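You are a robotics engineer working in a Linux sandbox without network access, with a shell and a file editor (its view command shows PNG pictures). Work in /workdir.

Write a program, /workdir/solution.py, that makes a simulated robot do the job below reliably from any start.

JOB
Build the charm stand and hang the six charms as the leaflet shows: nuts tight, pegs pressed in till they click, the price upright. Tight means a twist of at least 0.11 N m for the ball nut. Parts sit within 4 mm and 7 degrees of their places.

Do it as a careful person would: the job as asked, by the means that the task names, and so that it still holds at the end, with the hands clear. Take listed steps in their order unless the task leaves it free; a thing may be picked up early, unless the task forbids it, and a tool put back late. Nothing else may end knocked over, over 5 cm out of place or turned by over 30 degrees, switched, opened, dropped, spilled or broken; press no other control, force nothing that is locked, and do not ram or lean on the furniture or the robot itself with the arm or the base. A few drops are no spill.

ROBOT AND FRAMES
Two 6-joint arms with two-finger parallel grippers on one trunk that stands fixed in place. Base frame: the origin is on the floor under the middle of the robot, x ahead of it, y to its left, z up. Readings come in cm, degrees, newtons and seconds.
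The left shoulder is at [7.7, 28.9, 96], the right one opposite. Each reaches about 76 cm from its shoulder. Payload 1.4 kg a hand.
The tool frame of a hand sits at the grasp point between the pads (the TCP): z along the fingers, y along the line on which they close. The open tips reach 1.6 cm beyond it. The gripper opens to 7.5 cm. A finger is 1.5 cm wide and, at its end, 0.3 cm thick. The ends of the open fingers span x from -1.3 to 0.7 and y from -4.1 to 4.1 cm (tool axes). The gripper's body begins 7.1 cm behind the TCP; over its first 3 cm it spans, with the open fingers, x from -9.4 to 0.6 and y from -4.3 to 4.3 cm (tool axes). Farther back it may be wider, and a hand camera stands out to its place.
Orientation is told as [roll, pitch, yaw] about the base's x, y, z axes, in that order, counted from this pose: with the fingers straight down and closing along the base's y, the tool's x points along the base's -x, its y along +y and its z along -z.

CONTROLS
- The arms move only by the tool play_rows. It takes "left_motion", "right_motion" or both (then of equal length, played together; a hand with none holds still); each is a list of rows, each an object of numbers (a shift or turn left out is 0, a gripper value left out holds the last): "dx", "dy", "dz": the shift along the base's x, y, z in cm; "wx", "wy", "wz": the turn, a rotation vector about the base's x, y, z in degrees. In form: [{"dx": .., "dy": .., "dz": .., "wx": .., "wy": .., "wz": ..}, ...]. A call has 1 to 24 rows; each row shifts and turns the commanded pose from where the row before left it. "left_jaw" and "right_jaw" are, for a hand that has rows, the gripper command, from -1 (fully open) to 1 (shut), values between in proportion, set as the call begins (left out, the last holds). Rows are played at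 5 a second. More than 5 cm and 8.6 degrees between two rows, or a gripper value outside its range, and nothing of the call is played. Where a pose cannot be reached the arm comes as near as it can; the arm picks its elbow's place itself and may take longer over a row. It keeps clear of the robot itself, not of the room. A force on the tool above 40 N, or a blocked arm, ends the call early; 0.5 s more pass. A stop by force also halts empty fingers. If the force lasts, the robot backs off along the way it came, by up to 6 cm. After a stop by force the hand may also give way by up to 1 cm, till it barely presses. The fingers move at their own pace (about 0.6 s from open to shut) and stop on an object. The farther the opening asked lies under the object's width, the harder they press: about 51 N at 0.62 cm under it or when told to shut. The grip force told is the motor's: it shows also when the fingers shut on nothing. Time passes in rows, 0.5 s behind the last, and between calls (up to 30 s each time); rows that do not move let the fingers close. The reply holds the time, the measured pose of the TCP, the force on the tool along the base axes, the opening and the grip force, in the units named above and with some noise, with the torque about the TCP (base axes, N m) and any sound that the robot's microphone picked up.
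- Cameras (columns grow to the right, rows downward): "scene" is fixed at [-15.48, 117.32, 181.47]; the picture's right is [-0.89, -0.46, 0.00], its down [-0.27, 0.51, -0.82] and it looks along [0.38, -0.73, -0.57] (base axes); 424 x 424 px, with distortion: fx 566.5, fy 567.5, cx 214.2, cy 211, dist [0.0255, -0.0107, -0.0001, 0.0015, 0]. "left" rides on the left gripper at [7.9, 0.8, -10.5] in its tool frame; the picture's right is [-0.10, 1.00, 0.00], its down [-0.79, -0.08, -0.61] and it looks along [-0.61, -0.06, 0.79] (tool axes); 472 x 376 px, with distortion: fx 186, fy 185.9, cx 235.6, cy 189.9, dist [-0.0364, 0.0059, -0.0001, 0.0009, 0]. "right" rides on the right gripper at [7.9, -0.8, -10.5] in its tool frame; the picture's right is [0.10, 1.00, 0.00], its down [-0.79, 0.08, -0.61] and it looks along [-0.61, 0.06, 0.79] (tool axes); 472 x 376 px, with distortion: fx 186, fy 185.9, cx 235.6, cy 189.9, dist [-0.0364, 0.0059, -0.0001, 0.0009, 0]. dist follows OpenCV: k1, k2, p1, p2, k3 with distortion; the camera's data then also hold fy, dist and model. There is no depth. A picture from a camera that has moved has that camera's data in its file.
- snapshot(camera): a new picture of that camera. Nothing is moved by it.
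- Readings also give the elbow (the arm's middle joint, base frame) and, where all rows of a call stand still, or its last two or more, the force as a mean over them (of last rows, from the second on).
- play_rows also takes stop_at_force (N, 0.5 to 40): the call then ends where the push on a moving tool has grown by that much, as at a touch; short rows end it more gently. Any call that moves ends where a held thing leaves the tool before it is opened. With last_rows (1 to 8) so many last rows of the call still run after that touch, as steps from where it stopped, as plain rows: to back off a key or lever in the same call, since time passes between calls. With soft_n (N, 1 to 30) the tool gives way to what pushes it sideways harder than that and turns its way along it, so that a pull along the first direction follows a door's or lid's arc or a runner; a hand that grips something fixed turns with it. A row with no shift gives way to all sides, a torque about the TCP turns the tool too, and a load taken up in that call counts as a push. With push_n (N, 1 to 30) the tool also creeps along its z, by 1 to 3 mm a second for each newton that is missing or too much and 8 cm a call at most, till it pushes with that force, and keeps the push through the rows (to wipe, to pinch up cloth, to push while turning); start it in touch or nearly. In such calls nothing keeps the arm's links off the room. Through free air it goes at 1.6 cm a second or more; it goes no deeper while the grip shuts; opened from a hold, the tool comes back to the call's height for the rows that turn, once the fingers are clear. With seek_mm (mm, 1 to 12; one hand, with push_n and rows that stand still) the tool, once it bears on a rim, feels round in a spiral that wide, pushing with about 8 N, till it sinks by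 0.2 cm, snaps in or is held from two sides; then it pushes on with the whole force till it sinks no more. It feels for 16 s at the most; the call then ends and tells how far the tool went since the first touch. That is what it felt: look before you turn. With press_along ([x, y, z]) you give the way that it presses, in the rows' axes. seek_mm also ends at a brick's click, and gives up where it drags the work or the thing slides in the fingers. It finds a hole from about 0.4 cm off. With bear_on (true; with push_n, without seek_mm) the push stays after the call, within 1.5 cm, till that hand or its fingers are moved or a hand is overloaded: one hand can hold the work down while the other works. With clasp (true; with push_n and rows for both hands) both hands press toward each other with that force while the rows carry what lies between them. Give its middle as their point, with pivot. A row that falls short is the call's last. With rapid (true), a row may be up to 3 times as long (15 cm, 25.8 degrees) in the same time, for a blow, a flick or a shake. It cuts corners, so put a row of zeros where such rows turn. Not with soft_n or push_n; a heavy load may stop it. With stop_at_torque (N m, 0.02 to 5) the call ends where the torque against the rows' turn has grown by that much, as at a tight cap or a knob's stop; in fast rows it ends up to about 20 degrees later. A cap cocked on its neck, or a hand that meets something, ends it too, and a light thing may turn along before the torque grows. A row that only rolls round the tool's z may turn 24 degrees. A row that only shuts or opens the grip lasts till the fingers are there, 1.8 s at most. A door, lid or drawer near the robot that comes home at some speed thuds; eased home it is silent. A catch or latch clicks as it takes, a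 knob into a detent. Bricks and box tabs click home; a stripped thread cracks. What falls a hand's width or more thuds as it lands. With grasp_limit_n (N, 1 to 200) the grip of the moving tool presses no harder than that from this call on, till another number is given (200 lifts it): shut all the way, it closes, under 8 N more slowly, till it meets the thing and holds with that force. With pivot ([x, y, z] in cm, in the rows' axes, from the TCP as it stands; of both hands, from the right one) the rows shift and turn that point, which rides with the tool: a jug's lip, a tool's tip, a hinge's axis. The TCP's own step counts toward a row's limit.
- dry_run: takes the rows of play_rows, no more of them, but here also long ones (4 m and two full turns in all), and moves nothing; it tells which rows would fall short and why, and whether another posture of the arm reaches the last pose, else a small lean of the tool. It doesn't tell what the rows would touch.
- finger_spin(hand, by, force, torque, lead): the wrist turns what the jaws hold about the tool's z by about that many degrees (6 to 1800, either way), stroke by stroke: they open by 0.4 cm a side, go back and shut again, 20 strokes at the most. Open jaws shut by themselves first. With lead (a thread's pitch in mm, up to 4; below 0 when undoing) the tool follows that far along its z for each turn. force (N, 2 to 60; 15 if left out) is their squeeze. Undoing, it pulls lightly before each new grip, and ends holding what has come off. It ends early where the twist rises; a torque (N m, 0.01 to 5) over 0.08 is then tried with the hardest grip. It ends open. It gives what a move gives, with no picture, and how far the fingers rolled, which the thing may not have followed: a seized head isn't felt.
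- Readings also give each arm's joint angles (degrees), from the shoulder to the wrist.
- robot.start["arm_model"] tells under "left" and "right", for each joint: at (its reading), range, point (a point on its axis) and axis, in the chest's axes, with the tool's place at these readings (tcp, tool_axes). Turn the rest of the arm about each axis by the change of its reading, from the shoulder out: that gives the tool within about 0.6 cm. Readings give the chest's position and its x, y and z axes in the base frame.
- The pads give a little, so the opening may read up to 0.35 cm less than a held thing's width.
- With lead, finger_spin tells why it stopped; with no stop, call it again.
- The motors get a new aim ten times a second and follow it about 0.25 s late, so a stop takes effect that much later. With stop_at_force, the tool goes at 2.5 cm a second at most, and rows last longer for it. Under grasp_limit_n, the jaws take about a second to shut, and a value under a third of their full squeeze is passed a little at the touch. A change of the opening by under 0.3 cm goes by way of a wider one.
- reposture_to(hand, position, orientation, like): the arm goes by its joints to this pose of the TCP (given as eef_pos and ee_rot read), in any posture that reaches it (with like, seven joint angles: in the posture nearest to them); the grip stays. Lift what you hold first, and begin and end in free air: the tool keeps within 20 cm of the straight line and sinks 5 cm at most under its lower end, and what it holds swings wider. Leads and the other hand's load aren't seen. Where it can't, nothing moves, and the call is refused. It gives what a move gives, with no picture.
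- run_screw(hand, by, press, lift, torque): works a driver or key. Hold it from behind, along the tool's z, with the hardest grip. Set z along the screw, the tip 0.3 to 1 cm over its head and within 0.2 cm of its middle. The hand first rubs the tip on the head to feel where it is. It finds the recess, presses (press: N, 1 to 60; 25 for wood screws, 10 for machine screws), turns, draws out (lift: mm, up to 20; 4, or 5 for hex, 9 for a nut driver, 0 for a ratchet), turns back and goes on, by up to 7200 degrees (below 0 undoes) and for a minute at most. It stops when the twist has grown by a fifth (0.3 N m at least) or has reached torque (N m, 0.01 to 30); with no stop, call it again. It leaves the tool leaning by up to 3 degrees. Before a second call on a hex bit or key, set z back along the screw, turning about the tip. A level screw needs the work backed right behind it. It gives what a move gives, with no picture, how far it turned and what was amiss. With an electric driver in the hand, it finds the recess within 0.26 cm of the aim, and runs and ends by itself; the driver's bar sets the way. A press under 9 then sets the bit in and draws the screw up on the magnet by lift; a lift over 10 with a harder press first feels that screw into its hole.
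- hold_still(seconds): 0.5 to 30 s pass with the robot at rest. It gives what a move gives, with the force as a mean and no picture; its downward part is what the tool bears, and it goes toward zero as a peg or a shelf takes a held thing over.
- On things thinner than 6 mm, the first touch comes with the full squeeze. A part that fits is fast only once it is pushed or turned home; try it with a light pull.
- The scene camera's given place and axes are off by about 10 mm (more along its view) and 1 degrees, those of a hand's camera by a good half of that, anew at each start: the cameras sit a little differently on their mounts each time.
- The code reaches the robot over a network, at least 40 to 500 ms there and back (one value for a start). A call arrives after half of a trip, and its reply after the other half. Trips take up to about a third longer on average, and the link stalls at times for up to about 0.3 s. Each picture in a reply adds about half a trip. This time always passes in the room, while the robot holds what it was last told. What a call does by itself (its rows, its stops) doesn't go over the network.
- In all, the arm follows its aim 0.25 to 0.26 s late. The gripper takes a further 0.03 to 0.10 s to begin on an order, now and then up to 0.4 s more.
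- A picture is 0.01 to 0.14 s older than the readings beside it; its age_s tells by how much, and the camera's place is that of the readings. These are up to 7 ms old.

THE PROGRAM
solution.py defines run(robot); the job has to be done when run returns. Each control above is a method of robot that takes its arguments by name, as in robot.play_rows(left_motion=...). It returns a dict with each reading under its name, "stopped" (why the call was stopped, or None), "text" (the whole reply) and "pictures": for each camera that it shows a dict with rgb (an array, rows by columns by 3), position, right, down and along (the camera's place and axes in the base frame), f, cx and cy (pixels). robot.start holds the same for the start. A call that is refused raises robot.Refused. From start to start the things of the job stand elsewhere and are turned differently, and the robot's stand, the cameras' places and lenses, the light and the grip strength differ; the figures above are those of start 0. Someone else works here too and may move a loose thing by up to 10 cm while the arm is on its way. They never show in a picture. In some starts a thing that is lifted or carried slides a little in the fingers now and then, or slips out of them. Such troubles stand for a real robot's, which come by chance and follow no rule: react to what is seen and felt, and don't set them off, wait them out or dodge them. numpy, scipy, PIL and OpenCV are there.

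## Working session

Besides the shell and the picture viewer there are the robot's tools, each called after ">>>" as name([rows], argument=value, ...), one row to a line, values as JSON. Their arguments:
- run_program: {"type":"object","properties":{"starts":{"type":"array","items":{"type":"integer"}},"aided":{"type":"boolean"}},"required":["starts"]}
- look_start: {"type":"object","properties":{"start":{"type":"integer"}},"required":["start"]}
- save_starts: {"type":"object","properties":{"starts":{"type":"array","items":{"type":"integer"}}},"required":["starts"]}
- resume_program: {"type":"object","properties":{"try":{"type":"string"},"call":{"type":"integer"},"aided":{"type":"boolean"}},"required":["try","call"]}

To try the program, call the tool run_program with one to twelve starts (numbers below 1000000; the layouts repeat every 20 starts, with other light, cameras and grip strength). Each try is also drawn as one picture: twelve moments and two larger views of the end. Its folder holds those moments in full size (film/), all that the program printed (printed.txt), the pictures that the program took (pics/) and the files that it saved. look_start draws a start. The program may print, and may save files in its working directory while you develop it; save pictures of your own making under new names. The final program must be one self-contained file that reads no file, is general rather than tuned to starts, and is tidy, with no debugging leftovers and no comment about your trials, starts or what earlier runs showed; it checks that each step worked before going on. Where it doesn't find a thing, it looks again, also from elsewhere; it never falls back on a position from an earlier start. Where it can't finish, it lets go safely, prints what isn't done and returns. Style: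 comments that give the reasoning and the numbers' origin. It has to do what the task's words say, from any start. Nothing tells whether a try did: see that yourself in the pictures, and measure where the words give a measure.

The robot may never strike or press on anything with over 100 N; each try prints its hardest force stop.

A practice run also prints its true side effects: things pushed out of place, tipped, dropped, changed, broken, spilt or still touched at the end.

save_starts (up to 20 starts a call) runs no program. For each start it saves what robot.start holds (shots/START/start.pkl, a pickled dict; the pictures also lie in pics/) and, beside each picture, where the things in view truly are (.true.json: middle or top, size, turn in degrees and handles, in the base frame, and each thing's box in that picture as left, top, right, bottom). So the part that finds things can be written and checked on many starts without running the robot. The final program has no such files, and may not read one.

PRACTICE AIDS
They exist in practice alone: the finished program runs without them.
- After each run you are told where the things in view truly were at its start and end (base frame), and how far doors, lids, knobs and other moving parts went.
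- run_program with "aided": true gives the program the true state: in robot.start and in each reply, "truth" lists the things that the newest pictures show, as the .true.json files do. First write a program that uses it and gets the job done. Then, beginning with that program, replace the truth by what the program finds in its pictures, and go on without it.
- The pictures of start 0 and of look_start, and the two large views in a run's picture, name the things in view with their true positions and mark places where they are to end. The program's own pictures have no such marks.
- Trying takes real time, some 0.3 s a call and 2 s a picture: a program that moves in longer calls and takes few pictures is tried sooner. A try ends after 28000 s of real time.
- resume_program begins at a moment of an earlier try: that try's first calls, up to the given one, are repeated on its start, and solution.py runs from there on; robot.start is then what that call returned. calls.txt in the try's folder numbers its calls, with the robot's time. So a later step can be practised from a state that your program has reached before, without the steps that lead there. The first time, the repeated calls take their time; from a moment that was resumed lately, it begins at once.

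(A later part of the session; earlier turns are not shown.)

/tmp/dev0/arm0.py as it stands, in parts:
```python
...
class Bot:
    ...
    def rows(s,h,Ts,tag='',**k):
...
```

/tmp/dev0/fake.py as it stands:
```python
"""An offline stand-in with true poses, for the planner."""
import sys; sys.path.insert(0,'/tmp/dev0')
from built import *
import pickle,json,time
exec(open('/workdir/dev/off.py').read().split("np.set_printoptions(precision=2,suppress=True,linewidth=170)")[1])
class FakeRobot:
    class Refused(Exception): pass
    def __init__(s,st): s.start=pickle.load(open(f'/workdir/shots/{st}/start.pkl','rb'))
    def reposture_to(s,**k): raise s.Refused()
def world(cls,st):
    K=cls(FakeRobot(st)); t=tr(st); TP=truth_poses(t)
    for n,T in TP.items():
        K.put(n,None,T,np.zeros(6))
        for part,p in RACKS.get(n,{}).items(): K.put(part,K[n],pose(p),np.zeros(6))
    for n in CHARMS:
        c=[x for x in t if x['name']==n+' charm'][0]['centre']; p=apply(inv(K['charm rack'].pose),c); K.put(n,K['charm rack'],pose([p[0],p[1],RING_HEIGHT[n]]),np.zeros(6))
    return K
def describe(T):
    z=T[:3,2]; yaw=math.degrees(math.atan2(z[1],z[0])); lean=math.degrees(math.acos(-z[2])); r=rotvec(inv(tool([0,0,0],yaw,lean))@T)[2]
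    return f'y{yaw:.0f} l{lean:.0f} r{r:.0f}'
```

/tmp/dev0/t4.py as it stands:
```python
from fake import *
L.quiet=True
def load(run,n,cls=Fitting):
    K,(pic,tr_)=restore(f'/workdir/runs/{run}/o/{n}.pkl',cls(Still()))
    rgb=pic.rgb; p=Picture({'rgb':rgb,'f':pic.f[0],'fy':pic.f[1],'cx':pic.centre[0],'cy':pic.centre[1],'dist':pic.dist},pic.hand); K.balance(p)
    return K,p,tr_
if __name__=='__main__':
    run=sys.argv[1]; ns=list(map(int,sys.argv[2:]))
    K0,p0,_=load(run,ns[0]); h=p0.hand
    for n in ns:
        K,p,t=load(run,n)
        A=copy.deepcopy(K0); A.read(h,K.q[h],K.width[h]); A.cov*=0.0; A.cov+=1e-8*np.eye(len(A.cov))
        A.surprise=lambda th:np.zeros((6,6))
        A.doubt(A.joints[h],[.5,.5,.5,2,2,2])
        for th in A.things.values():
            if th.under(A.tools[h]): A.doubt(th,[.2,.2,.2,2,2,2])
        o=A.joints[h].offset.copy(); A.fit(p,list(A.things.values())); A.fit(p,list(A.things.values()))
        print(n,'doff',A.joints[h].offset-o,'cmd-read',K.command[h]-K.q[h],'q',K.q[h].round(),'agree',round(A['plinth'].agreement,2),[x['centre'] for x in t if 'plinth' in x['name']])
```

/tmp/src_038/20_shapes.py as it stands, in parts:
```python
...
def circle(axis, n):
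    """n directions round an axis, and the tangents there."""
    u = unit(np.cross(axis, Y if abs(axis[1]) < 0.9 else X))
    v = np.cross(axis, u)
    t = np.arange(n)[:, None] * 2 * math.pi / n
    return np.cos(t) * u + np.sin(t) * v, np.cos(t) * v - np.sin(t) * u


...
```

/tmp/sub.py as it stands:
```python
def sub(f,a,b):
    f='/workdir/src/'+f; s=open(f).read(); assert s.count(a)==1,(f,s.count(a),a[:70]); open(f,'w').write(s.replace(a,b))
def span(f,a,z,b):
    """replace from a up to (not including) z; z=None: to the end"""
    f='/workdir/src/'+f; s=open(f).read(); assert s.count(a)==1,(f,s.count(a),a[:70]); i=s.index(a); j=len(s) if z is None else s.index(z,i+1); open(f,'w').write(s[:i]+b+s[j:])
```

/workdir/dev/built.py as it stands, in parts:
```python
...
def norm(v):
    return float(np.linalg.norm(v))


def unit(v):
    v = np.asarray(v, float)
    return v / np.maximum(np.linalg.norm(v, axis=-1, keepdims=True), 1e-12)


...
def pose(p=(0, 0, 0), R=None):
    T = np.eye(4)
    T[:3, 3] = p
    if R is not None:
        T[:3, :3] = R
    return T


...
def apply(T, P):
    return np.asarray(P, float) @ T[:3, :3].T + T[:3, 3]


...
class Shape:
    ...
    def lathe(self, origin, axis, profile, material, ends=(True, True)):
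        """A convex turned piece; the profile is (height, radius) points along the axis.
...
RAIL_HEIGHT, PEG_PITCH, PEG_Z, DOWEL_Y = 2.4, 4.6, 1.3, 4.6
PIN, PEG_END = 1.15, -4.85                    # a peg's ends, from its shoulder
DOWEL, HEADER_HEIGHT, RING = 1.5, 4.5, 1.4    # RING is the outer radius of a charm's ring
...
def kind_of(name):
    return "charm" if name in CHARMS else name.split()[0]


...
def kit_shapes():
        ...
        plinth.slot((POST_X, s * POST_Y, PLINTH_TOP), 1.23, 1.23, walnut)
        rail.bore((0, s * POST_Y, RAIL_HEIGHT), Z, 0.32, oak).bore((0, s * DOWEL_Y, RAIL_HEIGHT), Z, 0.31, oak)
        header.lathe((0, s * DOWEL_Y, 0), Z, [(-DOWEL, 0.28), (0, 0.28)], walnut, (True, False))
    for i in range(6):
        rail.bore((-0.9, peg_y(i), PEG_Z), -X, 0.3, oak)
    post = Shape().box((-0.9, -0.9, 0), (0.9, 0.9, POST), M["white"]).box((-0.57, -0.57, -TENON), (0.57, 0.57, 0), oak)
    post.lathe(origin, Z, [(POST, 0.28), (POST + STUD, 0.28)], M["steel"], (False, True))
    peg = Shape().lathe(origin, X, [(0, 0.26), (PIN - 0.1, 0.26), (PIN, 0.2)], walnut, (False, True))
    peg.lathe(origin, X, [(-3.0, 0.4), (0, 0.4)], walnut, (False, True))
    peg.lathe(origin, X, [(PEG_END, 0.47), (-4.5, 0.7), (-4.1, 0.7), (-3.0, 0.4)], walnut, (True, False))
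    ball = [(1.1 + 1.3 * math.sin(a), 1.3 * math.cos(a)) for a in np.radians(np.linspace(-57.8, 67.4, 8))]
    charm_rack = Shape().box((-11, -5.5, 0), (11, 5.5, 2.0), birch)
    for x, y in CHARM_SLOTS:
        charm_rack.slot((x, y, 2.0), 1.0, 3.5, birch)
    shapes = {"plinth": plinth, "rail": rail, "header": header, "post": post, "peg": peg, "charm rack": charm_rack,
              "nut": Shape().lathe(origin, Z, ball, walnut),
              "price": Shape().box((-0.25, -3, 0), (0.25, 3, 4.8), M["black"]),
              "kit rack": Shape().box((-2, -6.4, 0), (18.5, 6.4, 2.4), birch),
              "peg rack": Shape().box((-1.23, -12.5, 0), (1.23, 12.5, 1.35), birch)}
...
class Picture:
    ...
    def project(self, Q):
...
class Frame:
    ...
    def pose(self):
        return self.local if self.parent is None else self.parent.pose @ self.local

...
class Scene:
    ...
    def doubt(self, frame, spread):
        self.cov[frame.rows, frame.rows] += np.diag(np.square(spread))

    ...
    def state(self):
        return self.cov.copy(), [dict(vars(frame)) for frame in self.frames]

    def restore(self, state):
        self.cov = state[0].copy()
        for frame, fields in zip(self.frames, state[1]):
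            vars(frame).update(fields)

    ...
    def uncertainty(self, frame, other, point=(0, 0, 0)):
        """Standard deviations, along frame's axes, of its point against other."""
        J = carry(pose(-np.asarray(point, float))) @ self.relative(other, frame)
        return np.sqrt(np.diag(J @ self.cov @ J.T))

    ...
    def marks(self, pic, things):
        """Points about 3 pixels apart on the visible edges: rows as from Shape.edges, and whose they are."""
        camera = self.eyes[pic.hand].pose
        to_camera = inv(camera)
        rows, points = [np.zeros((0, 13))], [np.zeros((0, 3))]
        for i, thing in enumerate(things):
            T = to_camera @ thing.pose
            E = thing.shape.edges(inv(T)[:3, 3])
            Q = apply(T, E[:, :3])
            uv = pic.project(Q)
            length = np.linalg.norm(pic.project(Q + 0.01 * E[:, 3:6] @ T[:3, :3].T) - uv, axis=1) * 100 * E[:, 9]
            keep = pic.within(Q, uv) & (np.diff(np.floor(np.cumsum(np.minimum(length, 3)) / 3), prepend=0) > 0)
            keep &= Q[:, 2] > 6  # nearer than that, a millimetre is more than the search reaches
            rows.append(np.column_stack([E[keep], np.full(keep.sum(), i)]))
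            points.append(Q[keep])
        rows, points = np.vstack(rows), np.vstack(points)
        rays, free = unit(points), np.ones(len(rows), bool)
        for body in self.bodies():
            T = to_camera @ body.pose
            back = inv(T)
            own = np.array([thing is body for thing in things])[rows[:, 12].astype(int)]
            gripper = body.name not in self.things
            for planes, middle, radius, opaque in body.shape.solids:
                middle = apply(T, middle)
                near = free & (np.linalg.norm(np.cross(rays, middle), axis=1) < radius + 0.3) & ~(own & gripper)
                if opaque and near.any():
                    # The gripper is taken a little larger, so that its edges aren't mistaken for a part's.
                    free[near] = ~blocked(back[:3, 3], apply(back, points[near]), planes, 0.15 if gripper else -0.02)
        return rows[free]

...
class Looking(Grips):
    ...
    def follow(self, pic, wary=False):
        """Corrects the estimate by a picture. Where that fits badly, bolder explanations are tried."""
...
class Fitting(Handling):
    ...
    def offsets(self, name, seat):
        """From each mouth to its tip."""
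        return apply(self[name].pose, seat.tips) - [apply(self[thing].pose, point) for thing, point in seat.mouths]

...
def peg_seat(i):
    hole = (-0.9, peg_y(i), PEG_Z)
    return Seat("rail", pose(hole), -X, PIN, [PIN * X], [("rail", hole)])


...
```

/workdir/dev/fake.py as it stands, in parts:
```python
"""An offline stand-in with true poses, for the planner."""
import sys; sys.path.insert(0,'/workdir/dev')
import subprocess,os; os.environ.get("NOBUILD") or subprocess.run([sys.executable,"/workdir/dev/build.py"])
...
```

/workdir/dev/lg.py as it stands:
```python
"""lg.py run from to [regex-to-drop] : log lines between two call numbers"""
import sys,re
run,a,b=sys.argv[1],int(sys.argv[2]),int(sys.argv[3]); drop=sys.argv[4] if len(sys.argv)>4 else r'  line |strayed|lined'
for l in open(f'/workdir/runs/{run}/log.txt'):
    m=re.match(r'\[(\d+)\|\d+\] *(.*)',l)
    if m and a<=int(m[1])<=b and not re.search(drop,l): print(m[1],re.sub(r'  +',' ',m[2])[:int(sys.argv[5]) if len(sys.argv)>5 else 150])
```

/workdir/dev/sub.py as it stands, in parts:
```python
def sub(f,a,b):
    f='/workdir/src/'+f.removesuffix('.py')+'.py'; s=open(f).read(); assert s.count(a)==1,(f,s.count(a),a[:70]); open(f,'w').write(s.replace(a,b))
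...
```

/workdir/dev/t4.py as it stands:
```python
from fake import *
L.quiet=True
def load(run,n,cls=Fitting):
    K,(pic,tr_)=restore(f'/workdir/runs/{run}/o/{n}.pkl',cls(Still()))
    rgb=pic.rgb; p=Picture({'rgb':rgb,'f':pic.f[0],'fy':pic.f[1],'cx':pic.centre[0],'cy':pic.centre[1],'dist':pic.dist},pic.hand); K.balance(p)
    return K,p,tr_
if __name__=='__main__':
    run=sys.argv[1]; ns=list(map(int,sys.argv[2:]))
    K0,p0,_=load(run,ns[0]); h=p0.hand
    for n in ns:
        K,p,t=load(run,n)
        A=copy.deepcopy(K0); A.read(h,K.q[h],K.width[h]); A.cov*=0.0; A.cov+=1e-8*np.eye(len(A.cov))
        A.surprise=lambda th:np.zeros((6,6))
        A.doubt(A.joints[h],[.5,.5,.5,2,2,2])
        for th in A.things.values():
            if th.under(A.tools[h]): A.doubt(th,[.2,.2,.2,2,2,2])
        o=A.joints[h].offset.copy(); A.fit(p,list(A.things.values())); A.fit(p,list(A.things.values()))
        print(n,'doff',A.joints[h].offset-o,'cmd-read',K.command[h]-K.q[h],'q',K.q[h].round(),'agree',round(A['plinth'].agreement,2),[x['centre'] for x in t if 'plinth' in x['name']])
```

View /workdir/v/a.png

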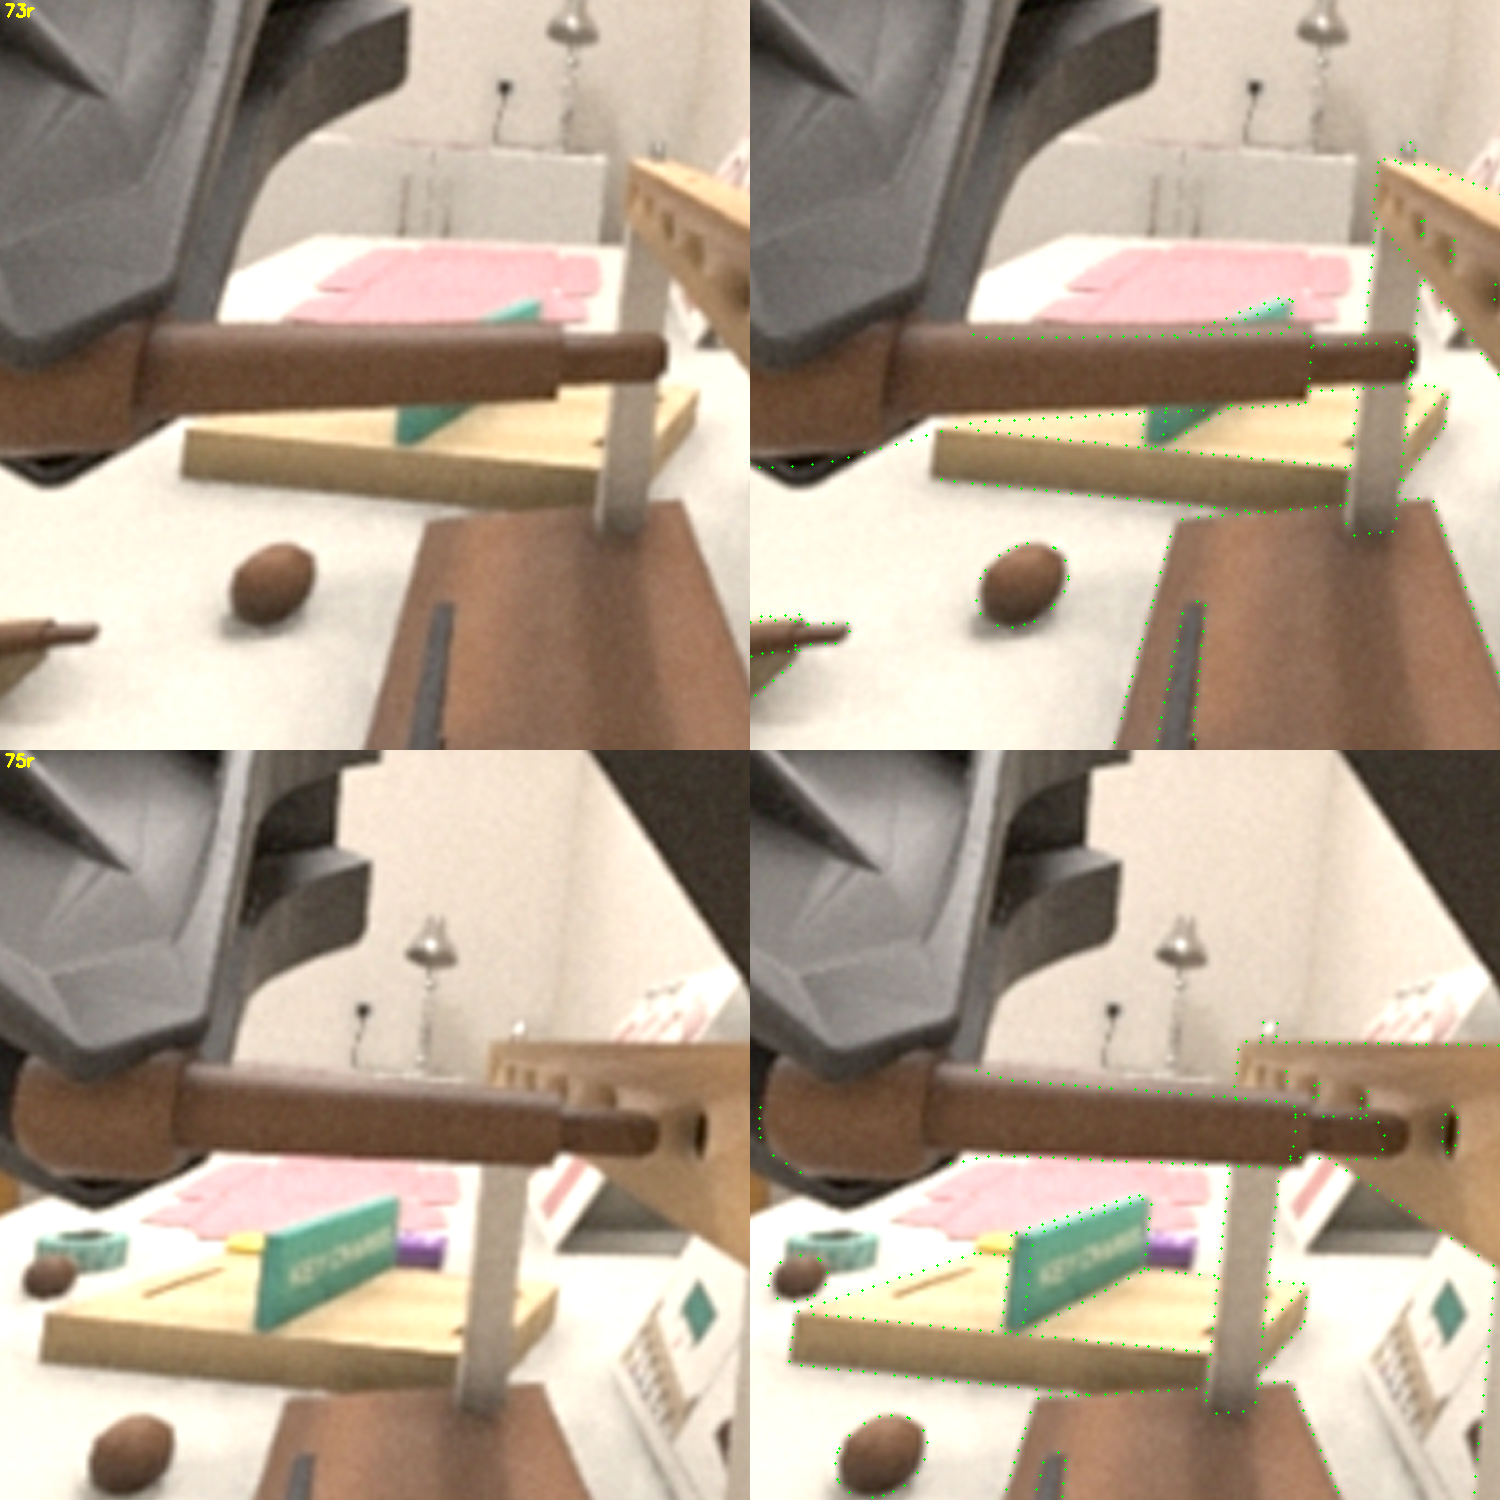

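```bash
cd /workdir; cat src/20_shapes.py; cat > dev/rect.py <<'E'
"""rect.py name run/n ... : picture rectified onto the plane through the thing's x axis that faces the camera"""
from t4 import *
name=sys.argv[1]; ims=[]; S=150
for a in sys.argv[2:]:
    r,n,*nm=a.split('/'); K,p,t=load(r,n,Job); K.follow(p); th=K[nm[0].replace('_',' ') if nm else name]
    T=inv(K.eyes[p.hand].pose)@th.pose; eye=inv(T)[:3,3]; up=unit(np.cross(X,eye)); up*=np.sign((th.pose[:3,:3]@up)[2] or 1)
    xs,ys=np.meshgrid(np.arange(-5.5,2,1/S),np.arange(1,-1,-1/S)); P=xs[...,None]*X+ys[...,None]*up
    uv=p.project(apply(T,P)).astype(np.float32); im=cv2.remap((np.clip(p.rgb[:,:,::-1]*1.3,0,1)**.8*255).astype(np.uint8),uv,None,cv2.INTER_CUBIC)
    for x in np.arange(-5,2,.5):
        for y in np.arange(-.8,.9,.4): cv2.circle(im,(int((x+5.5)*S),int((1-y)*S)),2 if x%1==0 else 1,(0,255,0),-1)
    cv2.putText(im,f'{a} eye {eye[0]:.1f} {norm(eye[1:]):.1f}',(4,16),0,.55,(0,255,255),2); ims.append(im)
cv2.imwrite('/workdir/v/a.png',np.vstack(ims))
E
grep -E "LOOK.*" runs/038_start62/log.txt | awk '$1 ~ /^\[(24[3-6]|31[0-3]|34[7-9]|350|38[4-7]|44[5-8])\|/' | cut -c1-100
```

```text
# ---------------------------------------------------------------- shapes

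OUTLINE, CREASE, HOLE = 0, 1, 2  # kinds of edge


class Shape:
    """A part as its edges, for the pictures, and as convex solids, for hiding and collisions."""

    def __init__(self):
        self.sharp = np.zeros((0, 16))  # point, tangent, two face normals, length, material, hole?, crease?
        self.lathes = []
        self.solids = []
        self.skin = np.zeros((0, 3))    # points all over the surface
        self.corners = np.zeros((0, 3))

    def line(self, P, D, n1, n2, length, material, hole=False, crease=True):
        columns = [np.broadcast_to(v, P.shape) for v in (P, D, n1, n2)]
        extra = np.broadcast_to([length, material, hole, crease], (len(P), 4))
        self.sharp = np.vstack([self.sharp, np.hstack(columns + [extra])])

    def straight(self, a, b, n1, n2, material, hole=False, crease=True):
        n = int(np.clip(norm(b - a) / 0.12, 2, 70))
        s = (np.arange(n)[:, None] + 1.0) / (n + 1)
        self.line(a + s * (b - a), unit(b - a), n1, n2, norm(b - a) / n, material, hole, crease)

    def solid(self, corners, opaque=True, spacing=0.7):
        corners = np.asarray(corners, float)
        hull = ConvexHull(corners)
        middle = (corners.min(0) + corners.max(0)) / 2
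        radius = np.linalg.norm(corners - middle, axis=1).max()
        self.solids.append((np.unique(hull.equations.round(4), axis=0), middle, radius, opaque))
        self.corners = np.vstack([self.corners, corners[hull.vertices]])
        points = [corners]
        for a, b, c in corners[hull.simplices]:
            n = math.ceil(max(norm(a - b), norm(b - c), norm(c - a)) / spacing)
            i, j = np.nonzero(np.add.outer(np.arange(n + 1), np.arange(n + 1)) <= n)
            points.append(a + np.outer(i / n, b - a) + np.outer(j / n, c - a))
        points = np.vstack(points)
        first = np.unique(np.round(points / spacing), axis=0, return_index=True)[1]
        self.skin = np.vstack([self.skin, points[np.union1d(first, hull.vertices)]])
        return self

    def prism(self, outline, x0, x1, material, opaque=True):
        """An outline of (y, z) points, anticlockwise, drawn out along x."""
        pts = np.array([[0.0, y, z] for y, z in outline])
        normals = unit(np.cross(np.roll(pts, -1, 0) - pts, X))
        for a, b, n, before in zip(pts, np.roll(pts, -1, 0), normals, np.roll(normals, 1, 0)):
            self.straight(a + x0 * X, b + x0 * X, n, -X, material)
            self.straight(a + x1 * X, b + x1 * X, n, X, material)
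            if np.cross(before, n)[0] > 0:
                self.straight(a + x0 * X, a + x1 * X, before, n, material, crease=before @ n < 0.5)
        return self.solid(np.vstack([pts + x0 * X, pts + x1 * X]), opaque)

    def box(self, lo, hi, material):
        corners = [(lo[1], lo[2]), (hi[1], lo[2]), (hi[1], hi[2]), (lo[1], hi[2])]
        return self.prism(corners, lo[0], hi[0], material)

    def slot(self, middle, dx, dy, material):
        """A rectangular opening in a top face."""
        m, a, b = np.asarray(middle, float), X * dx / 2, Y * dy / 2
        for out, along in ((a, b), (-a, b), (b, a), (-b, a)):
            self.straight(m + out - along, m + out + along, Z, unit(out), material, hole=True)
        return self

    def bore(self, middle, normal, radius, material):
        """A round opening in a face."""
        out, along = circle(normal, 20)
        self.line(np.asarray(middle) + radius * out, along, normal, out, math.pi * radius / 10, material, hole=True)
        return self

    def lathe(self, origin, axis, profile, material, ends=(True, True)):
        """A convex turned piece; the profile is (height, radius) points along the axis.

        An end that is False joins another piece and has no rim of its own."""
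        origin, profile = np.asarray(origin, float), np.asarray(profile, float)
        out, along = circle(axis, 28)
        steps = np.diff(profile, axis=0)
        slopes = np.vstack([[-1, 0], unit(steps[:, ::-1] * [-1, 1]), [1, 0]])
        rims = [ends[0]] + [True] * (len(profile) - 2) + [ends[1]]
        for (h, r), a, b, rim in zip(profile, slopes, slopes[1:], rims):
            if rim:
                self.line(origin + h * axis + r * out, along, a[0] * axis + a[1] * out, b[0] * axis + b[1] * out,
                          math.pi * r / 14, material, crease=False)
        rows = []
        for start, step, slope in zip(profile, steps, slopes[1:]):
            n = max(1, round(norm(step) / 0.12))
            rows += [[*(start + step * (i + 0.5) / n), *slope, norm(step) / n] for i in range(n)]
        self.lathes.append((origin, axis, np.array(rows), material))
        return self.solid(np.vstack([origin + h * axis + r * circle(axis, 8)[0] for h, r in profile]))

    def edges(self, eye):
        """Rows of point, tangent, outward direction, length, material and kind, as seen from eye."""
        S = self.sharp
        view = unit(eye - S[:, :3])
        a, b = (S[:, 6:9] * view).sum(1), (S[:, 9:12] * view).sum(1)
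        hole = S[:, 14] > 0
        outline = ~hole & (a * b < 0)
        crease = ~hole & (np.minimum(a, b) > 0.15) & (S[:, 15] > 0)
        keep = outline | crease | (hole & (a > 0.15))
        out = np.where(outline[:, None], S[:, 6:9] * np.abs(b)[:, None] + S[:, 9:12] * np.abs(a)[:, None],
                       S[:, 9:12] - S[:, 6:9] * crease[:, None])
        kind = np.where(hole, HOLE, np.where(outline, OUTLINE, CREASE))
        found = [np.column_stack([S[:, :6], unit(out), S[:, 12:14], kind])[keep]]
        for origin, axis, rows, material in self.lathes:
            height = (eye - origin) @ axis
            u = eye - origin - height * axis
            h, r, nh, nr, length = rows.T
            cos = (nr * r - nh * (height - h)) / np.maximum(nr * norm(u), 1e-9)
            seen = np.abs(cos) < 0.98
            u = unit(u)
            v = np.cross(axis, u)
            h, r, nh, nr, length, cos = (c[seen, None] for c in (h, r, nh, nr, length, cos))
            for sign in (1, -1):
                radial = cos * u + sign * np.sqrt(1 - cos ** 2) * v
                found.append(np.hstack([origin + h * axis + r * radial, nr * axis - nh * radial,
                                        nh * axis + nr * radial, length, 0 * h + material, 0 * h + OUTLINE]))
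        return np.vstack(found)


def circle(axis, n):
    """n directions round an axis, and the tangents there."""
    u = unit(np.cross(axis, Y if abs(axis[1]) < 0.9 else X))
    v = np.cross(axis, u)
    t = np.arange(n)[:, None] * 2 * math.pi / n
    return np.cos(t) * u + np.sin(t) * v, np.cos(t) * v - np.sin(t) * u


def cuboid(lo, hi):
    return np.array(list(itertools.product(*zip(lo, hi))), float)


def blocked(eye, P, planes, grow):
    """Which of the sight lines from eye to the points P pass through a convex solid."""
    way = P - eye
    slope = way @ planes[:, :3].T
    depth = planes[:, :3] @ eye + planes[:, 3] - grow
    t = -depth / np.where(np.abs(slope) < 1e-9, 1e-9, slope)
    enter = np.where(slope <= -1e-9, t, 0.0).max(1)
    leave = np.where(slope > -1e-9, t, np.inf).min(1)
    return np.maximum(enter, 0) < np.minimum(leave, 1 - 0.1 / np.linalg.norm(way, axis=1))


[245|436] LOOK 90 left house:0.53/15
[246|436] LOOK 91 right peg0:0.51/73
[312|542] LOOK 105 left pegrack:0.40/35 star:0.00/7
[313|542] LOOK 106 right peg1:0.50/22 charmrack:0.58/33 house:0.59/17
[349|608] LOOK 116 left house:0.56/16
[350|608] LOOK 117 right post0:0.58/26 peg0:0.28/43 peg2:0.57/14 peg4:0.45/58 rail:0.53/51
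[386|673] LOOK 127 left peg0:0.57/30 peg4:0.58/26
[387|673] LOOK 128 right peg0:0.21/38
[447|769] LOOK 144 left peg3:0.40/25 peg4:0.50/30 peg5:0.53/19
[448|769] LOOK 145 right peg4:0.08/26
```

```bash
cd /workdir; python3 dev/rect.py "peg 3" 038_start66/75 038_start62/91/peg_0 038_start62/117/peg_4 038_start62/144/peg_5 038_start62/128/peg_3
```

```text
(no output)
```

View /workdir/v/a.png

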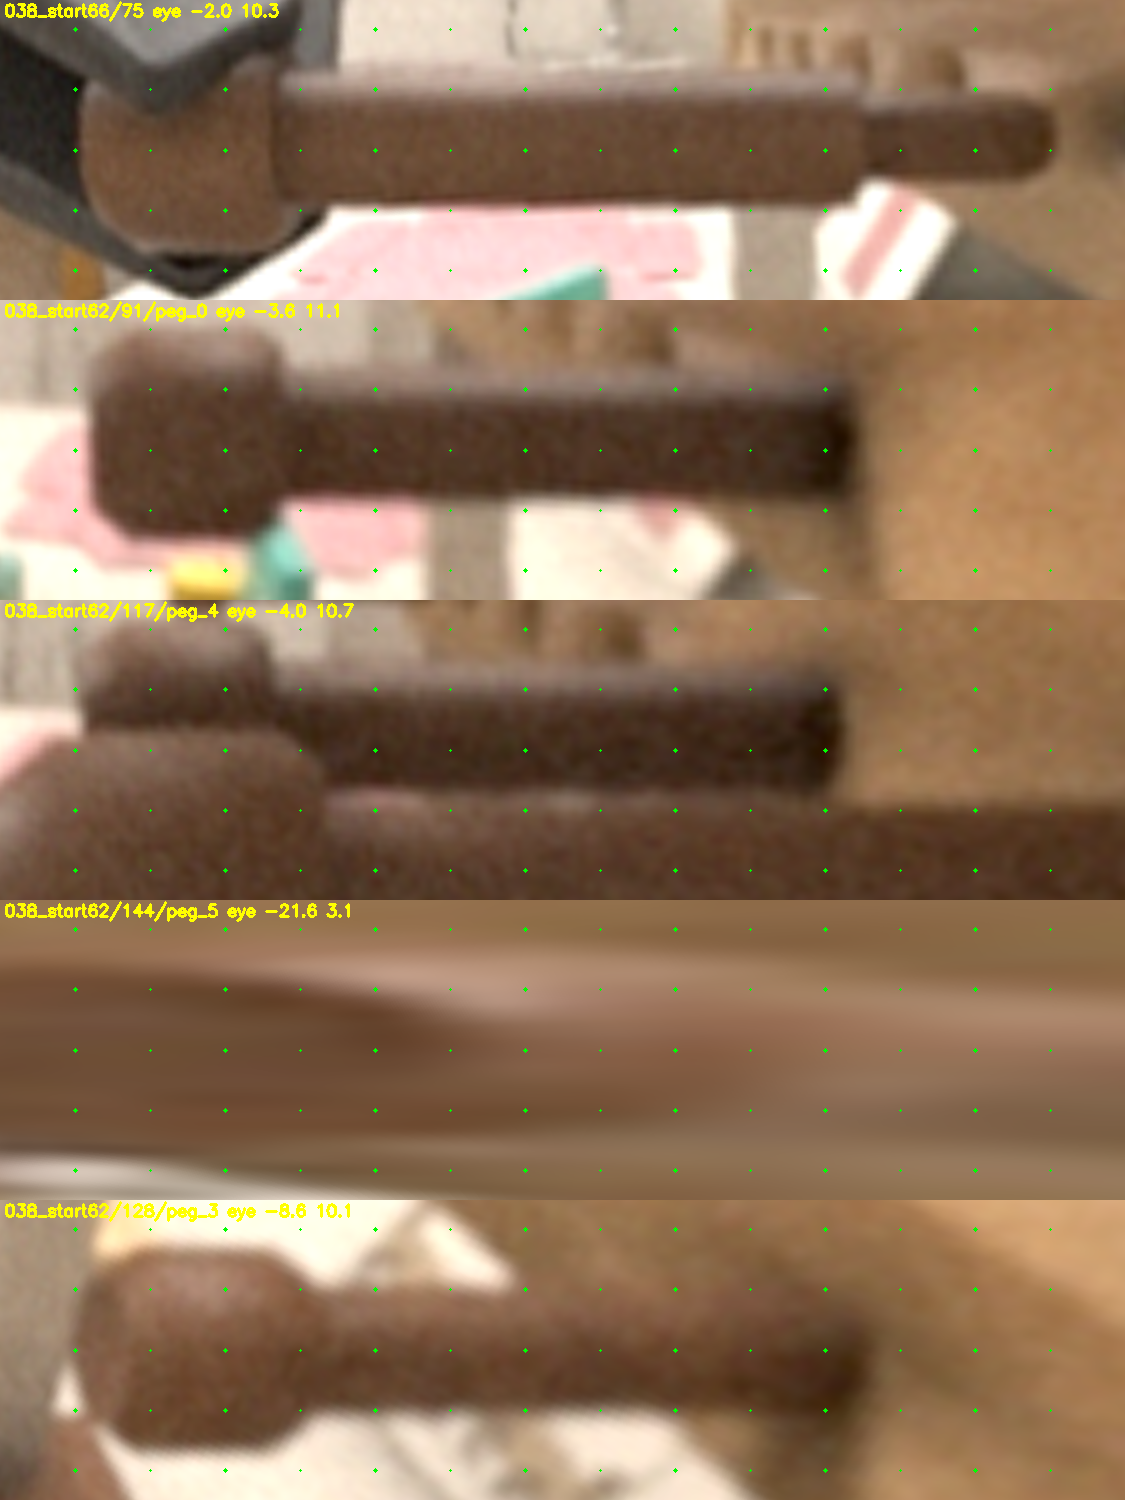

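```bash
cd /workdir; python3 - <<'E'
import sys; sys.path.insert(0,'/workdir/dev')
from sub import *
sub('30_parts','PIN, PEG_END = 1.15, -4.85 ','PIN, PEG_END = 1.2, -4.8   ')
sub('30_parts','''    peg.lathe(origin, X, [(-3.0, 0.4), (0, 0.4)], walnut, (False, True))
    peg.lathe(origin, X, [(PEG_END, 0.47), (-4.5, 0.7), (-4.1, 0.7), (-3.0, 0.4)], walnut, (True, False))
''','''    peg.lathe(origin, X, [(-3.6, 0.41), (0, 0.41)], walnut, (False, True))
    peg.lathe(origin, X, [(PEG_END, 0.45), (-4.55, 0.7), (-3.85, 0.7), (-3.6, 0.45)], walnut)
''')
sub('40_vision','''            rows.append(np.column_stack([E[keep], np.full(keep.sum(), i)]))''','''            if kind_of(thing.name) == "peg":
                # The sheen along its top would be taken for the room behind it.
                keep &= (E[:, 6:9] @ thing.pose[2, :3] < 0.6) | (np.abs(E[:, 6]) > 0.3)
            rows.append(np.column_stack([E[keep], np.full(keep.sum(), i)]))''')
E
cat dev/fake.py dev/sub.py; python3 -c "
import json;d=json.load(open('/workdir/shots/6/pics/000_scene.true.json'));print([t for t in (d if isinstance(d,list) else d['things']) if 'peg' in t['name']][:3])"
cat > dev/t16.py <<'E'
from t4 import *
run='038_start66'
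for n in (73,75,77):
    K,p,t=load(run,n,Job); seat=peg_seat(5); name='peg 3'
    print(n,'prior',K.offsets(name,seat), 'in hand',K[name].local[:3,3],K[name].local[:3,0])
    st=K.state(); K.follow(p); print('  fit',K.offsets(name,seat),K[name].tally.ravel(), K.uncertainty(K[name],K['rail'],PIN*X)[:3])
    K.restore(st); K.doubt(K[name],[.3,.5,.5,0,3,3]); K.follow(p); K.doubt(K[name],[.3,.5,.5,0,3,3]);K.follow(p); print('  free',K.offsets(name,seat),K[name].tally.ravel(),'in hand',K[name].local[:3,3],K[name].local[:3,0], apply(K[name].local,-4.2*X))
E
python3 dev/t16.py
```

```text
"""An offline stand-in with true poses, for the planner."""
import sys; sys.path.insert(0,'/workdir/dev')
import subprocess,os; os.environ.get("NOBUILD") or subprocess.run([sys.executable,"/workdir/dev/build.py"])
from built import *
import pickle,json,time
exec(open('/workdir/dev/off.py').read().split("np.set_printoptions(precision=2,suppress=True,linewidth=170)")[1])
class FakeRobot:
    class Refused(Exception): pass
    def __init__(s,st): s.start=pickle.load(open(f'/workdir/shots/{st}/start.pkl','rb'))
    def reposture_to(s,**k): raise s.Refused()
def world(cls,st):
    K=cls(FakeRobot(st)); t=tr(st); TP=truth_poses(t)
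    for n,T in TP.items():
        K.put(n,None,T,np.zeros(6))
        for part,p in RACKS.get(n,{}).items(): K.put(part,K[n],pose(p),np.zeros(6))
    for n in CHARMS:
        c=[x for x in t if x['name']==n+' charm'][0]['centre']; p=apply(inv(K['charm rack'].pose),c); K.put(n,K['charm rack'],pose([p[0],p[1],RING_HEIGHT[n]]),np.zeros(6))
    return K
def describe(T):
    z=T[:3,2]; yaw=math.degrees(math.atan2(z[1],z[0])); lean=math.degrees(math.acos(-z[2])); r=rotvec(inv(tool([0,0,0],yaw,lean))@T)[2]
    return f'y{yaw:.0f} l{lean:.0f} r{r:.0f}'
def sub(f,a,b):
    f='/workdir/src/'+f.removesuffix('.py')+'.py'; s=open(f).read(); assert s.count(a)==1,(f,s.count(a),a[:70]); open(f,'w').write(s.replace(a,b))
def span(f,a,z,b):
    """replace from a up to (not including) z; z=None: to the end"""
    f='/workdir/src/'+f.removesuffix('.py')+'.py'; s=open(f).read(); assert s.count(a)==1,(f,s.count(a),a[:70]); i=s.index(a); j=len(s) if z is None else s.index(z,i+1); open(f,'w').write(s[:i]+b+s[j:])
[{'name': 'peg rail', 'centre': [29.0, -12.1, 75.2], 'size': [32.0, 2.4, 1.8], 'yaw': -91.0, 'tilt': 90, 'foot_top_z': [74.0, 76.4], 'box': [256, 157, 321, 242]}, {'name': 'charm peg', 'centre': [39.6, 4.3, 75.8], 'size': [1.4, 1.4, 6.0], 'yaw': -95.0, 'tilt': 90, 'foot_top_z': [75.0, 76.7], 'box': [204, 225, 226, 240]}, {'name': 'charm peg', 'centre': [39.3, 0.2, 75.8], 'size': [1.4, 1.4, 6.0], 'yaw': -95.0, 'tilt': 90, 'foot_top_z': [75.0, 76.7], 'box': [215, 213, 236, 228]}]
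73 prior [[-1.93 -0.25 -0.27]] in hand [-2.27 -0.03  4.53] [-0.62 -0.    0.78]
  fit [[-2.    0.5  -0.04]] [16 40  9 27] [0.03 0.17 0.06]
  free [[-2.03  0.27  0.04]] [14 36  6 21] in hand [-2.68 -0.03  4.14] [-0.64 -0.01  0.76] [0.03 0.01 0.93]
75 prior [[-0.78  0.03 -0.05]] in hand [-2.68  0.09  4.12] [-0.66  0.01  0.75]
  fit [[-0.79  0.14 -0.17]] [17 33  8 28] [0.03 0.12 0.03]
  free [[-0.66 -0.12 -0.15]] [18 38 11 33] in hand [-2.59  0.03  4.44] [-0.67  0.04  0.74] [ 0.24 -0.14  1.34]
77 prior [[-0.02  0.04  0.14]] in hand [-2.74  0.27  4.16] [-0.67  0.04  0.74]
  fit [[-0.1   0.12  0.23]] [14 33  6 21] [0.03 0.12 0.03]
  free [[-0.   -0.3   0.29]] [18 37  8 27] in hand [-2.6  -0.04  4.37] [-0.67  0.03  0.74] [ 0.21 -0.15  1.26]
```

```bash
cd /workdir; grep -E "STEP|PLAN|clasp|at grip|PICKED|FAILED|GAVE|SHOWS|plans|CHECK peg" runs/038_start76/log.txt | sed -n '/STEP peg 1/,$p' | cut -c1-170 | head -60; grep -h -B1 -A1 "clasp peg" runs/038_start6[126]/log.txt | grep -E "at grip|clasp" | paste - - | cut -c1-150
```

```text
[504|1101] STEP peg 1
[504|1101]   peg plans [[4.2, 3.6, 3.4, 2.1, 2.0, 2.0], [3.9, 2.3, 2.6, 3.8, 4.7, 5.6]] [[2.6, 2.6, 2.6, 2.6, 2.6, 2.7], [2.6, 2.6, 2.6, 2.6, 2.6, 2.7]]
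[504|1101] PLAN peg 2 right [-5.07  0.   -0.87] [ 0.77 -0.    0.64] NoneType
[507|1115]   CHECK peg 2 26 0.5
[509|1118]   CHECK peg 2 26 0.54
[512|1124]   at grip [-0.55  0.75 -0.44] [-0.98 -1.53 -0.2 ]
[513|1125]   clasp peg 2 right 0.0 of 1.4
[513|1125] FAILED press_peg (1,) the fingers missed it press_peg>fetch>pick>clasp
[522|1138]   peg plans [[4.4, 3.6, 3.3, 2.1, 2.1, 2.1], [4.0, 2.6, 2.9, 4.0, 5.1, 6.0]] [[2.6, 2.7, 3.0, 2.6, 3.0, 2.9], [2.6, 2.6, 3.2, 2.9, 2.8, 3.1]]
[522|1138] PLAN peg 1 right [-5.07  0.    0.87] [ 0.77  0.   -0.64] NoneType
[524|1149]   CHECK peg 1 27 0.67
[526|1151]   CHECK peg 1 26 0.42
[529|1157]   at grip [-0.65  0.63 -0.23] [-0.92 -1.76  0.63]
[530|1159]   clasp peg 1 right 0.0 of 1.4
[530|1159] FAILED press_peg (1,) the fingers missed it press_peg>fetch>pick>clasp
[539|1172]   peg plans [[4.5, 3.8, 3.2, 2.4, 2.1, 2.8], [4.7, 2.9, 2.7, 4.1, 5.2, 5.6]] [[2.7, 2.9, 2.7, 2.4, 3.0, 3.8], [4.4, 3.4, 3.6, 2.5, 2.6, 3.2]]
[539|1172] PLAN peg 0 left [-5.07  0.    0.87] [ 0.77  0.   -0.64] NoneType
[541|1182]   CHECK peg 0 24 0.21
[543|1185]   CHECK peg 0 26 0.12
[544|1188]   at grip [ 0.1  -0.17 -0.03] [0.3  0.26 0.03]
[545|1189]   clasp peg 0 left 0.74 of 1.4
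[545|1189] FAILED press_peg (1,) the fingers missed it press_peg>fetch>pick>clasp
[554|1201]   peg plans [[4.7, 4.3, 4.8, 2.5, 3.0, 3.4], [4.7, 3.2, 3.8, 4.2, 5.8, 6.2]] [[3.0, 3.1, 3.7, 2.4, 3.3, 3.3], [4.5, 2.7, 3.7, 2.7, 3.4, 3.5]]
[554|1201] PLAN peg 4 left [-5.07  0.   -0.87] [ 0.77 -0.    0.64] NoneType
[556|1211]   CHECK peg 4 27 0.67
[558|1214]   CHECK peg 4 20 0.45
[559|1217]   at grip [ 0.03  0.01 -0.05] [-0.11  0.21  0.17]
[560|1218]   clasp peg 4 left 1.23 of 1.4
[562|1220]   PICKED peg 4 15 0.73 3.35
[602|1281] STEP draw
[602|1281] STEP peg 2
[602|1281]   peg plans [[4.5, 3.5, 2.2, 2.0, 2.0], [2.3, 3.2, 4.2, 4.6, 5.6]] [[2.6, 2.5, 2.6, 2.3, 2.8], [3.8, 2.9, 2.6, 2.3, 2.8]]
[602|1281] PLAN peg 5 left [-5.07  0.    0.87] [ 0.77  0.   -0.64] NoneType
[606|1296]   CHECK peg 5 23 0.39
[608|1298]   CHECK peg 5 23 0.26
[611|1304]   at grip [ 0.5  -0.03  0.71] [-1.36  0.24 -0.87]
[612|1306]   clasp peg 5 left 1.25 of 1.4
[614|1308]   PICKED peg 5 10 0.3 2.37
[813|1555] FAILED press_peg (2,) it doesn't go in press_peg>enter
[824|1576]   peg plans [[4.1, 3.0, 2.6, 2.2, 2.5], [1.9, 2.8, 3.7, 4.9, 5.3]] [[2.9, 9.0, 3.5, 2.7, 0.0], [3.3, 9.0, 3.1, 2.8, 9.0]]
[1026|1836] FAILED press_peg (2,) out of reach press_peg>enter>probe>settle>move>straight
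[1037|1857]   peg plans [[6.6, 3.0, 2.8, 2.2, 2.3], [2.0, 4.3, 4.4, 4.6, 6.2]] [[3.0, 9.0, 3.3, 2.6, 0.0], [3.0, 9.0, 3.0, 2.6, 9.0]]
[1306|2206] FAILED press_peg (2,) it doesn't go in press_peg>enter
[1316|2228]   peg plans [[5.0, 3.8, 3.7, 3.4, 3.8], [2.5, 3.4, 2.1, 3.0, 3.8]] [[1.7, 9.0, 3.1, 9.0, 0.0], [1.8, 9.0, 3.1, 9.0, 9.0]]
[1524|2528] FAILED press_peg (2,) it doesn't go in press_peg>enter
[1534|2549]   peg plans [[5.0, 3.8, 4.2, 4.2, 4.3], [3.8, 4.1, 3.4, 3.5, 4.8]] [[0.9, 9.0, 4.4, 9.0, 0.0], [1.8, 9.0, 3.3, 9.0, 9.0]]
[1923|3071] FAILED press_peg (2,) it doesn't go in press_peg>enter
[1933|3091] GAVE UP peg 2 Failed("it doesn't go in")
[171|272]   at grip [ 0.03 -0.09  0.08] [ 0.03 -0.25 -0.04]	[172|274]   clasp peg 5 left 1.23 of 1.4
[314|423]   at grip [-0.12 -0.15  0.06] [ 0.41 -0.01 -0.2 ]	[315|424]   clasp peg 0 left 1.23 of 1.4
[367|498]   at grip [-0.11 -0.1  -0.  ] [ 0.12 -0.1  -0.17]	[368|500]   clasp peg 2 left 1.25 of 1.4
[215|389]   at grip [ 0.03  0.02 -0.08] [ 0.05 -0.05  0.22]	[216|390]   clasp peg 0 left 1.22 of 1.4
[254|460]   at grip [-0.07  0.03 -0.07] [ 0.    0.18 -0.12]	[255|462]   clasp peg 1 right 1.22 of 1.4
[320|564]   at grip [-0.14  0.03 -0.01] [ 0.01  0.11 -0.02]	[321|566]   clasp peg 4 left 1.25 of 1.4
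[357|628]   at grip [-0.12 -0.13 -0.1 ] [ 0.23 -0.26 -0.14]	[358|629]   clasp peg 3 left 1.25 of 1.4
[394|693]   at grip [0.06 0.12 0.1 ] [ 0.01 -0.11 -0.33]	[395|694]   clasp peg 5 left 1.22 of 1.4
[455|789]   at grip [-0.    0.19  0.06] [-0.21 -0.09 -0.07]	[456|790]   clasp peg 2 right 1.25 of 1.4
[175|294]   at grip [0.14 0.04 0.11] [-0.18  0.18 -0.1 ]	[176|295]   clasp peg 3 left 1.22 of 1.4
```

```bash
cd /workdir; awk -F'[][|]' '$2>=505 && $2<=513' runs/038_start76/trace.txt | cut -c1-200; python3 dev/lg.py 038_start76 504 514 'xxx' 200; for r in 63 71; do echo; grep -n -E "PLAN nut 1" runs/038_start$r/log.txt | head -2; grep -E "at grip|clasp nut" runs/038_start$r/log.txt | tail -12 | head -6; done
```

```text
[505|1111] left 21 aim [ 28.39  35.12 103.89] miss [-0.05  0.2   0.14] dq [-0.33 -0.2  -0.15  0.09  0.16 -0.42] q [-19. -21. 109.  70.  72. -44.] w 7.49
[506|1115] right 12 aim [41.99  3.02 81.01] miss [0.03 0.89 0.97] dq [ 0.96 -0.71  0.36 -2.31  1.04 -0.63] q [ 53.  36. 109.  -7. 130.  42.] w 3.46
[508|1118] right 4 aim [43.35  3.09 79.66] miss [0.25 1.18 1.03] dq [ 0.84 -0.35 -0.44 -2.09  0.57 -0.89] q [ 52.  40. 106.  -9. 129.  40.] w 3.46
[510|1120] right 4 aim [45.02  2.85 78.4 ] miss [0.01 0.77 0.84] dq [ 0.79 -0.64  0.14 -1.49  0.6  -0.92] q [ 50.  43. 104. -11. 128.  39.] w 3.46
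[511|1122] right 2 aim [45.02  2.85 78.39] miss [-0.    0.73  0.76] dq [ 0.76 -0.55  0.16 -1.49  0.57 -0.88] q [ 50.  43. 104. -11. 128.  39.] w 3.46
[512|1124] right 2 aim [45.02  2.85 78.39] miss [0.02 0.73 0.76] dq [ 0.76 -0.5   0.05 -1.35  0.66 -0.76] q [ 50.  43. 104. -10. 128.  39.] w 3.46
504 LOOK 148 right house:0.30/10
504 PLACED price 51 0.94 [ 0.02 -0.02 -0.06] [ 0.24 0.14 -0.61] [(57.7, -1.7, 77.1, -85.0, 0)] [(61.1, -1.4, 74.9, -86.0, 0)]
504 DONE price 65 s cpu 74
504 CHECKPOINT price call 504
504 STEP draw
504 DONE draw 0 s cpu 74
504 CHECKPOINT draw call 504
504 STEP peg 1
504 peg plans [[4.2, 3.6, 3.4, 2.1, 2.0, 2.0], [3.9, 2.3, 2.6, 3.8, 4.7, 5.6]] [[2.6, 2.6, 2.6, 2.6, 2.6, 2.7], [2.6, 2.6, 2.6, 2.6, 2.6, 2.7]]
504 PLAN peg 2 right [-5.07 0. -0.87] [ 0.77 -0. 0.64] NoneType
507 LOOK 149 right peg0:0.39/31 peg2:0.50/26 peg3:0.58/26 peg4:0.53/36
507 CHECK peg 2 26 0.5
509 LOOK 150 right peg0:0.42/31 peg1:0.50/30 peg2:0.54/26 peg3:0.42/31 peg4:0.44/41 house:0.46/13
509 CHECK peg 2 26 0.54
512 at grip [-0.55 0.75 -0.44] [-0.98 -1.53 -0.2 ]
513 clasp peg 2 right 0.0 of 1.4
513 FAILED press_peg (1,) the fingers missed it press_peg>fetch>pick>clasp

344:[480|899] PLAN nut 1 right [-0.75  0.    2.12] [ 0.77  0.   -0.64] NoneType
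361:[499|930] PLAN nut 1 right [0.75 0.   2.12] [-0.77  0.   -0.64] NoneType
[488|916]   at grip [-1.12 -0.14 -0.44] [ 0.35 -1.64  0.28]
[489|918]   clasp nut 1 right 0.0 of 2.6
[507|946]   at grip [-1.16 -0.22 -0.41] [ 0.39 -1.55  0.23]
[508|948]   clasp nut 1 right 0.0 of 2.6
[526|976]   at grip [-1.12 -0.13 -0.39] [ 0.22 -1.55  0.19]
[527|977]   clasp nut 1 right 0.0 of 2.6

366:[477|882] PLAN nut 1 right [-0.75  0.    2.12] [ 0.77  0.   -0.64] NoneType
384:[496|913] PLAN nut 1 right [-0.75  0.    2.12] [ 0.77  0.   -0.64] NoneType
[486|900]   at grip [-1.12  0.03 -0.22] [-0.25 -1.84  0.35]
[487|902]   clasp nut 1 right 0.0 of 2.6
[503|926]   at grip [-0.96 -0.17 -0.14] [-0.07 -1.39  0.41]
[504|927]   clasp nut 1 right 0.0 of 2.6
[520|952]   at grip [-0.7  -0.13 -0.21] [-0.28 -1.2   0.48]
[521|954]   clasp nut 1 right 0.0 of 2.6
```

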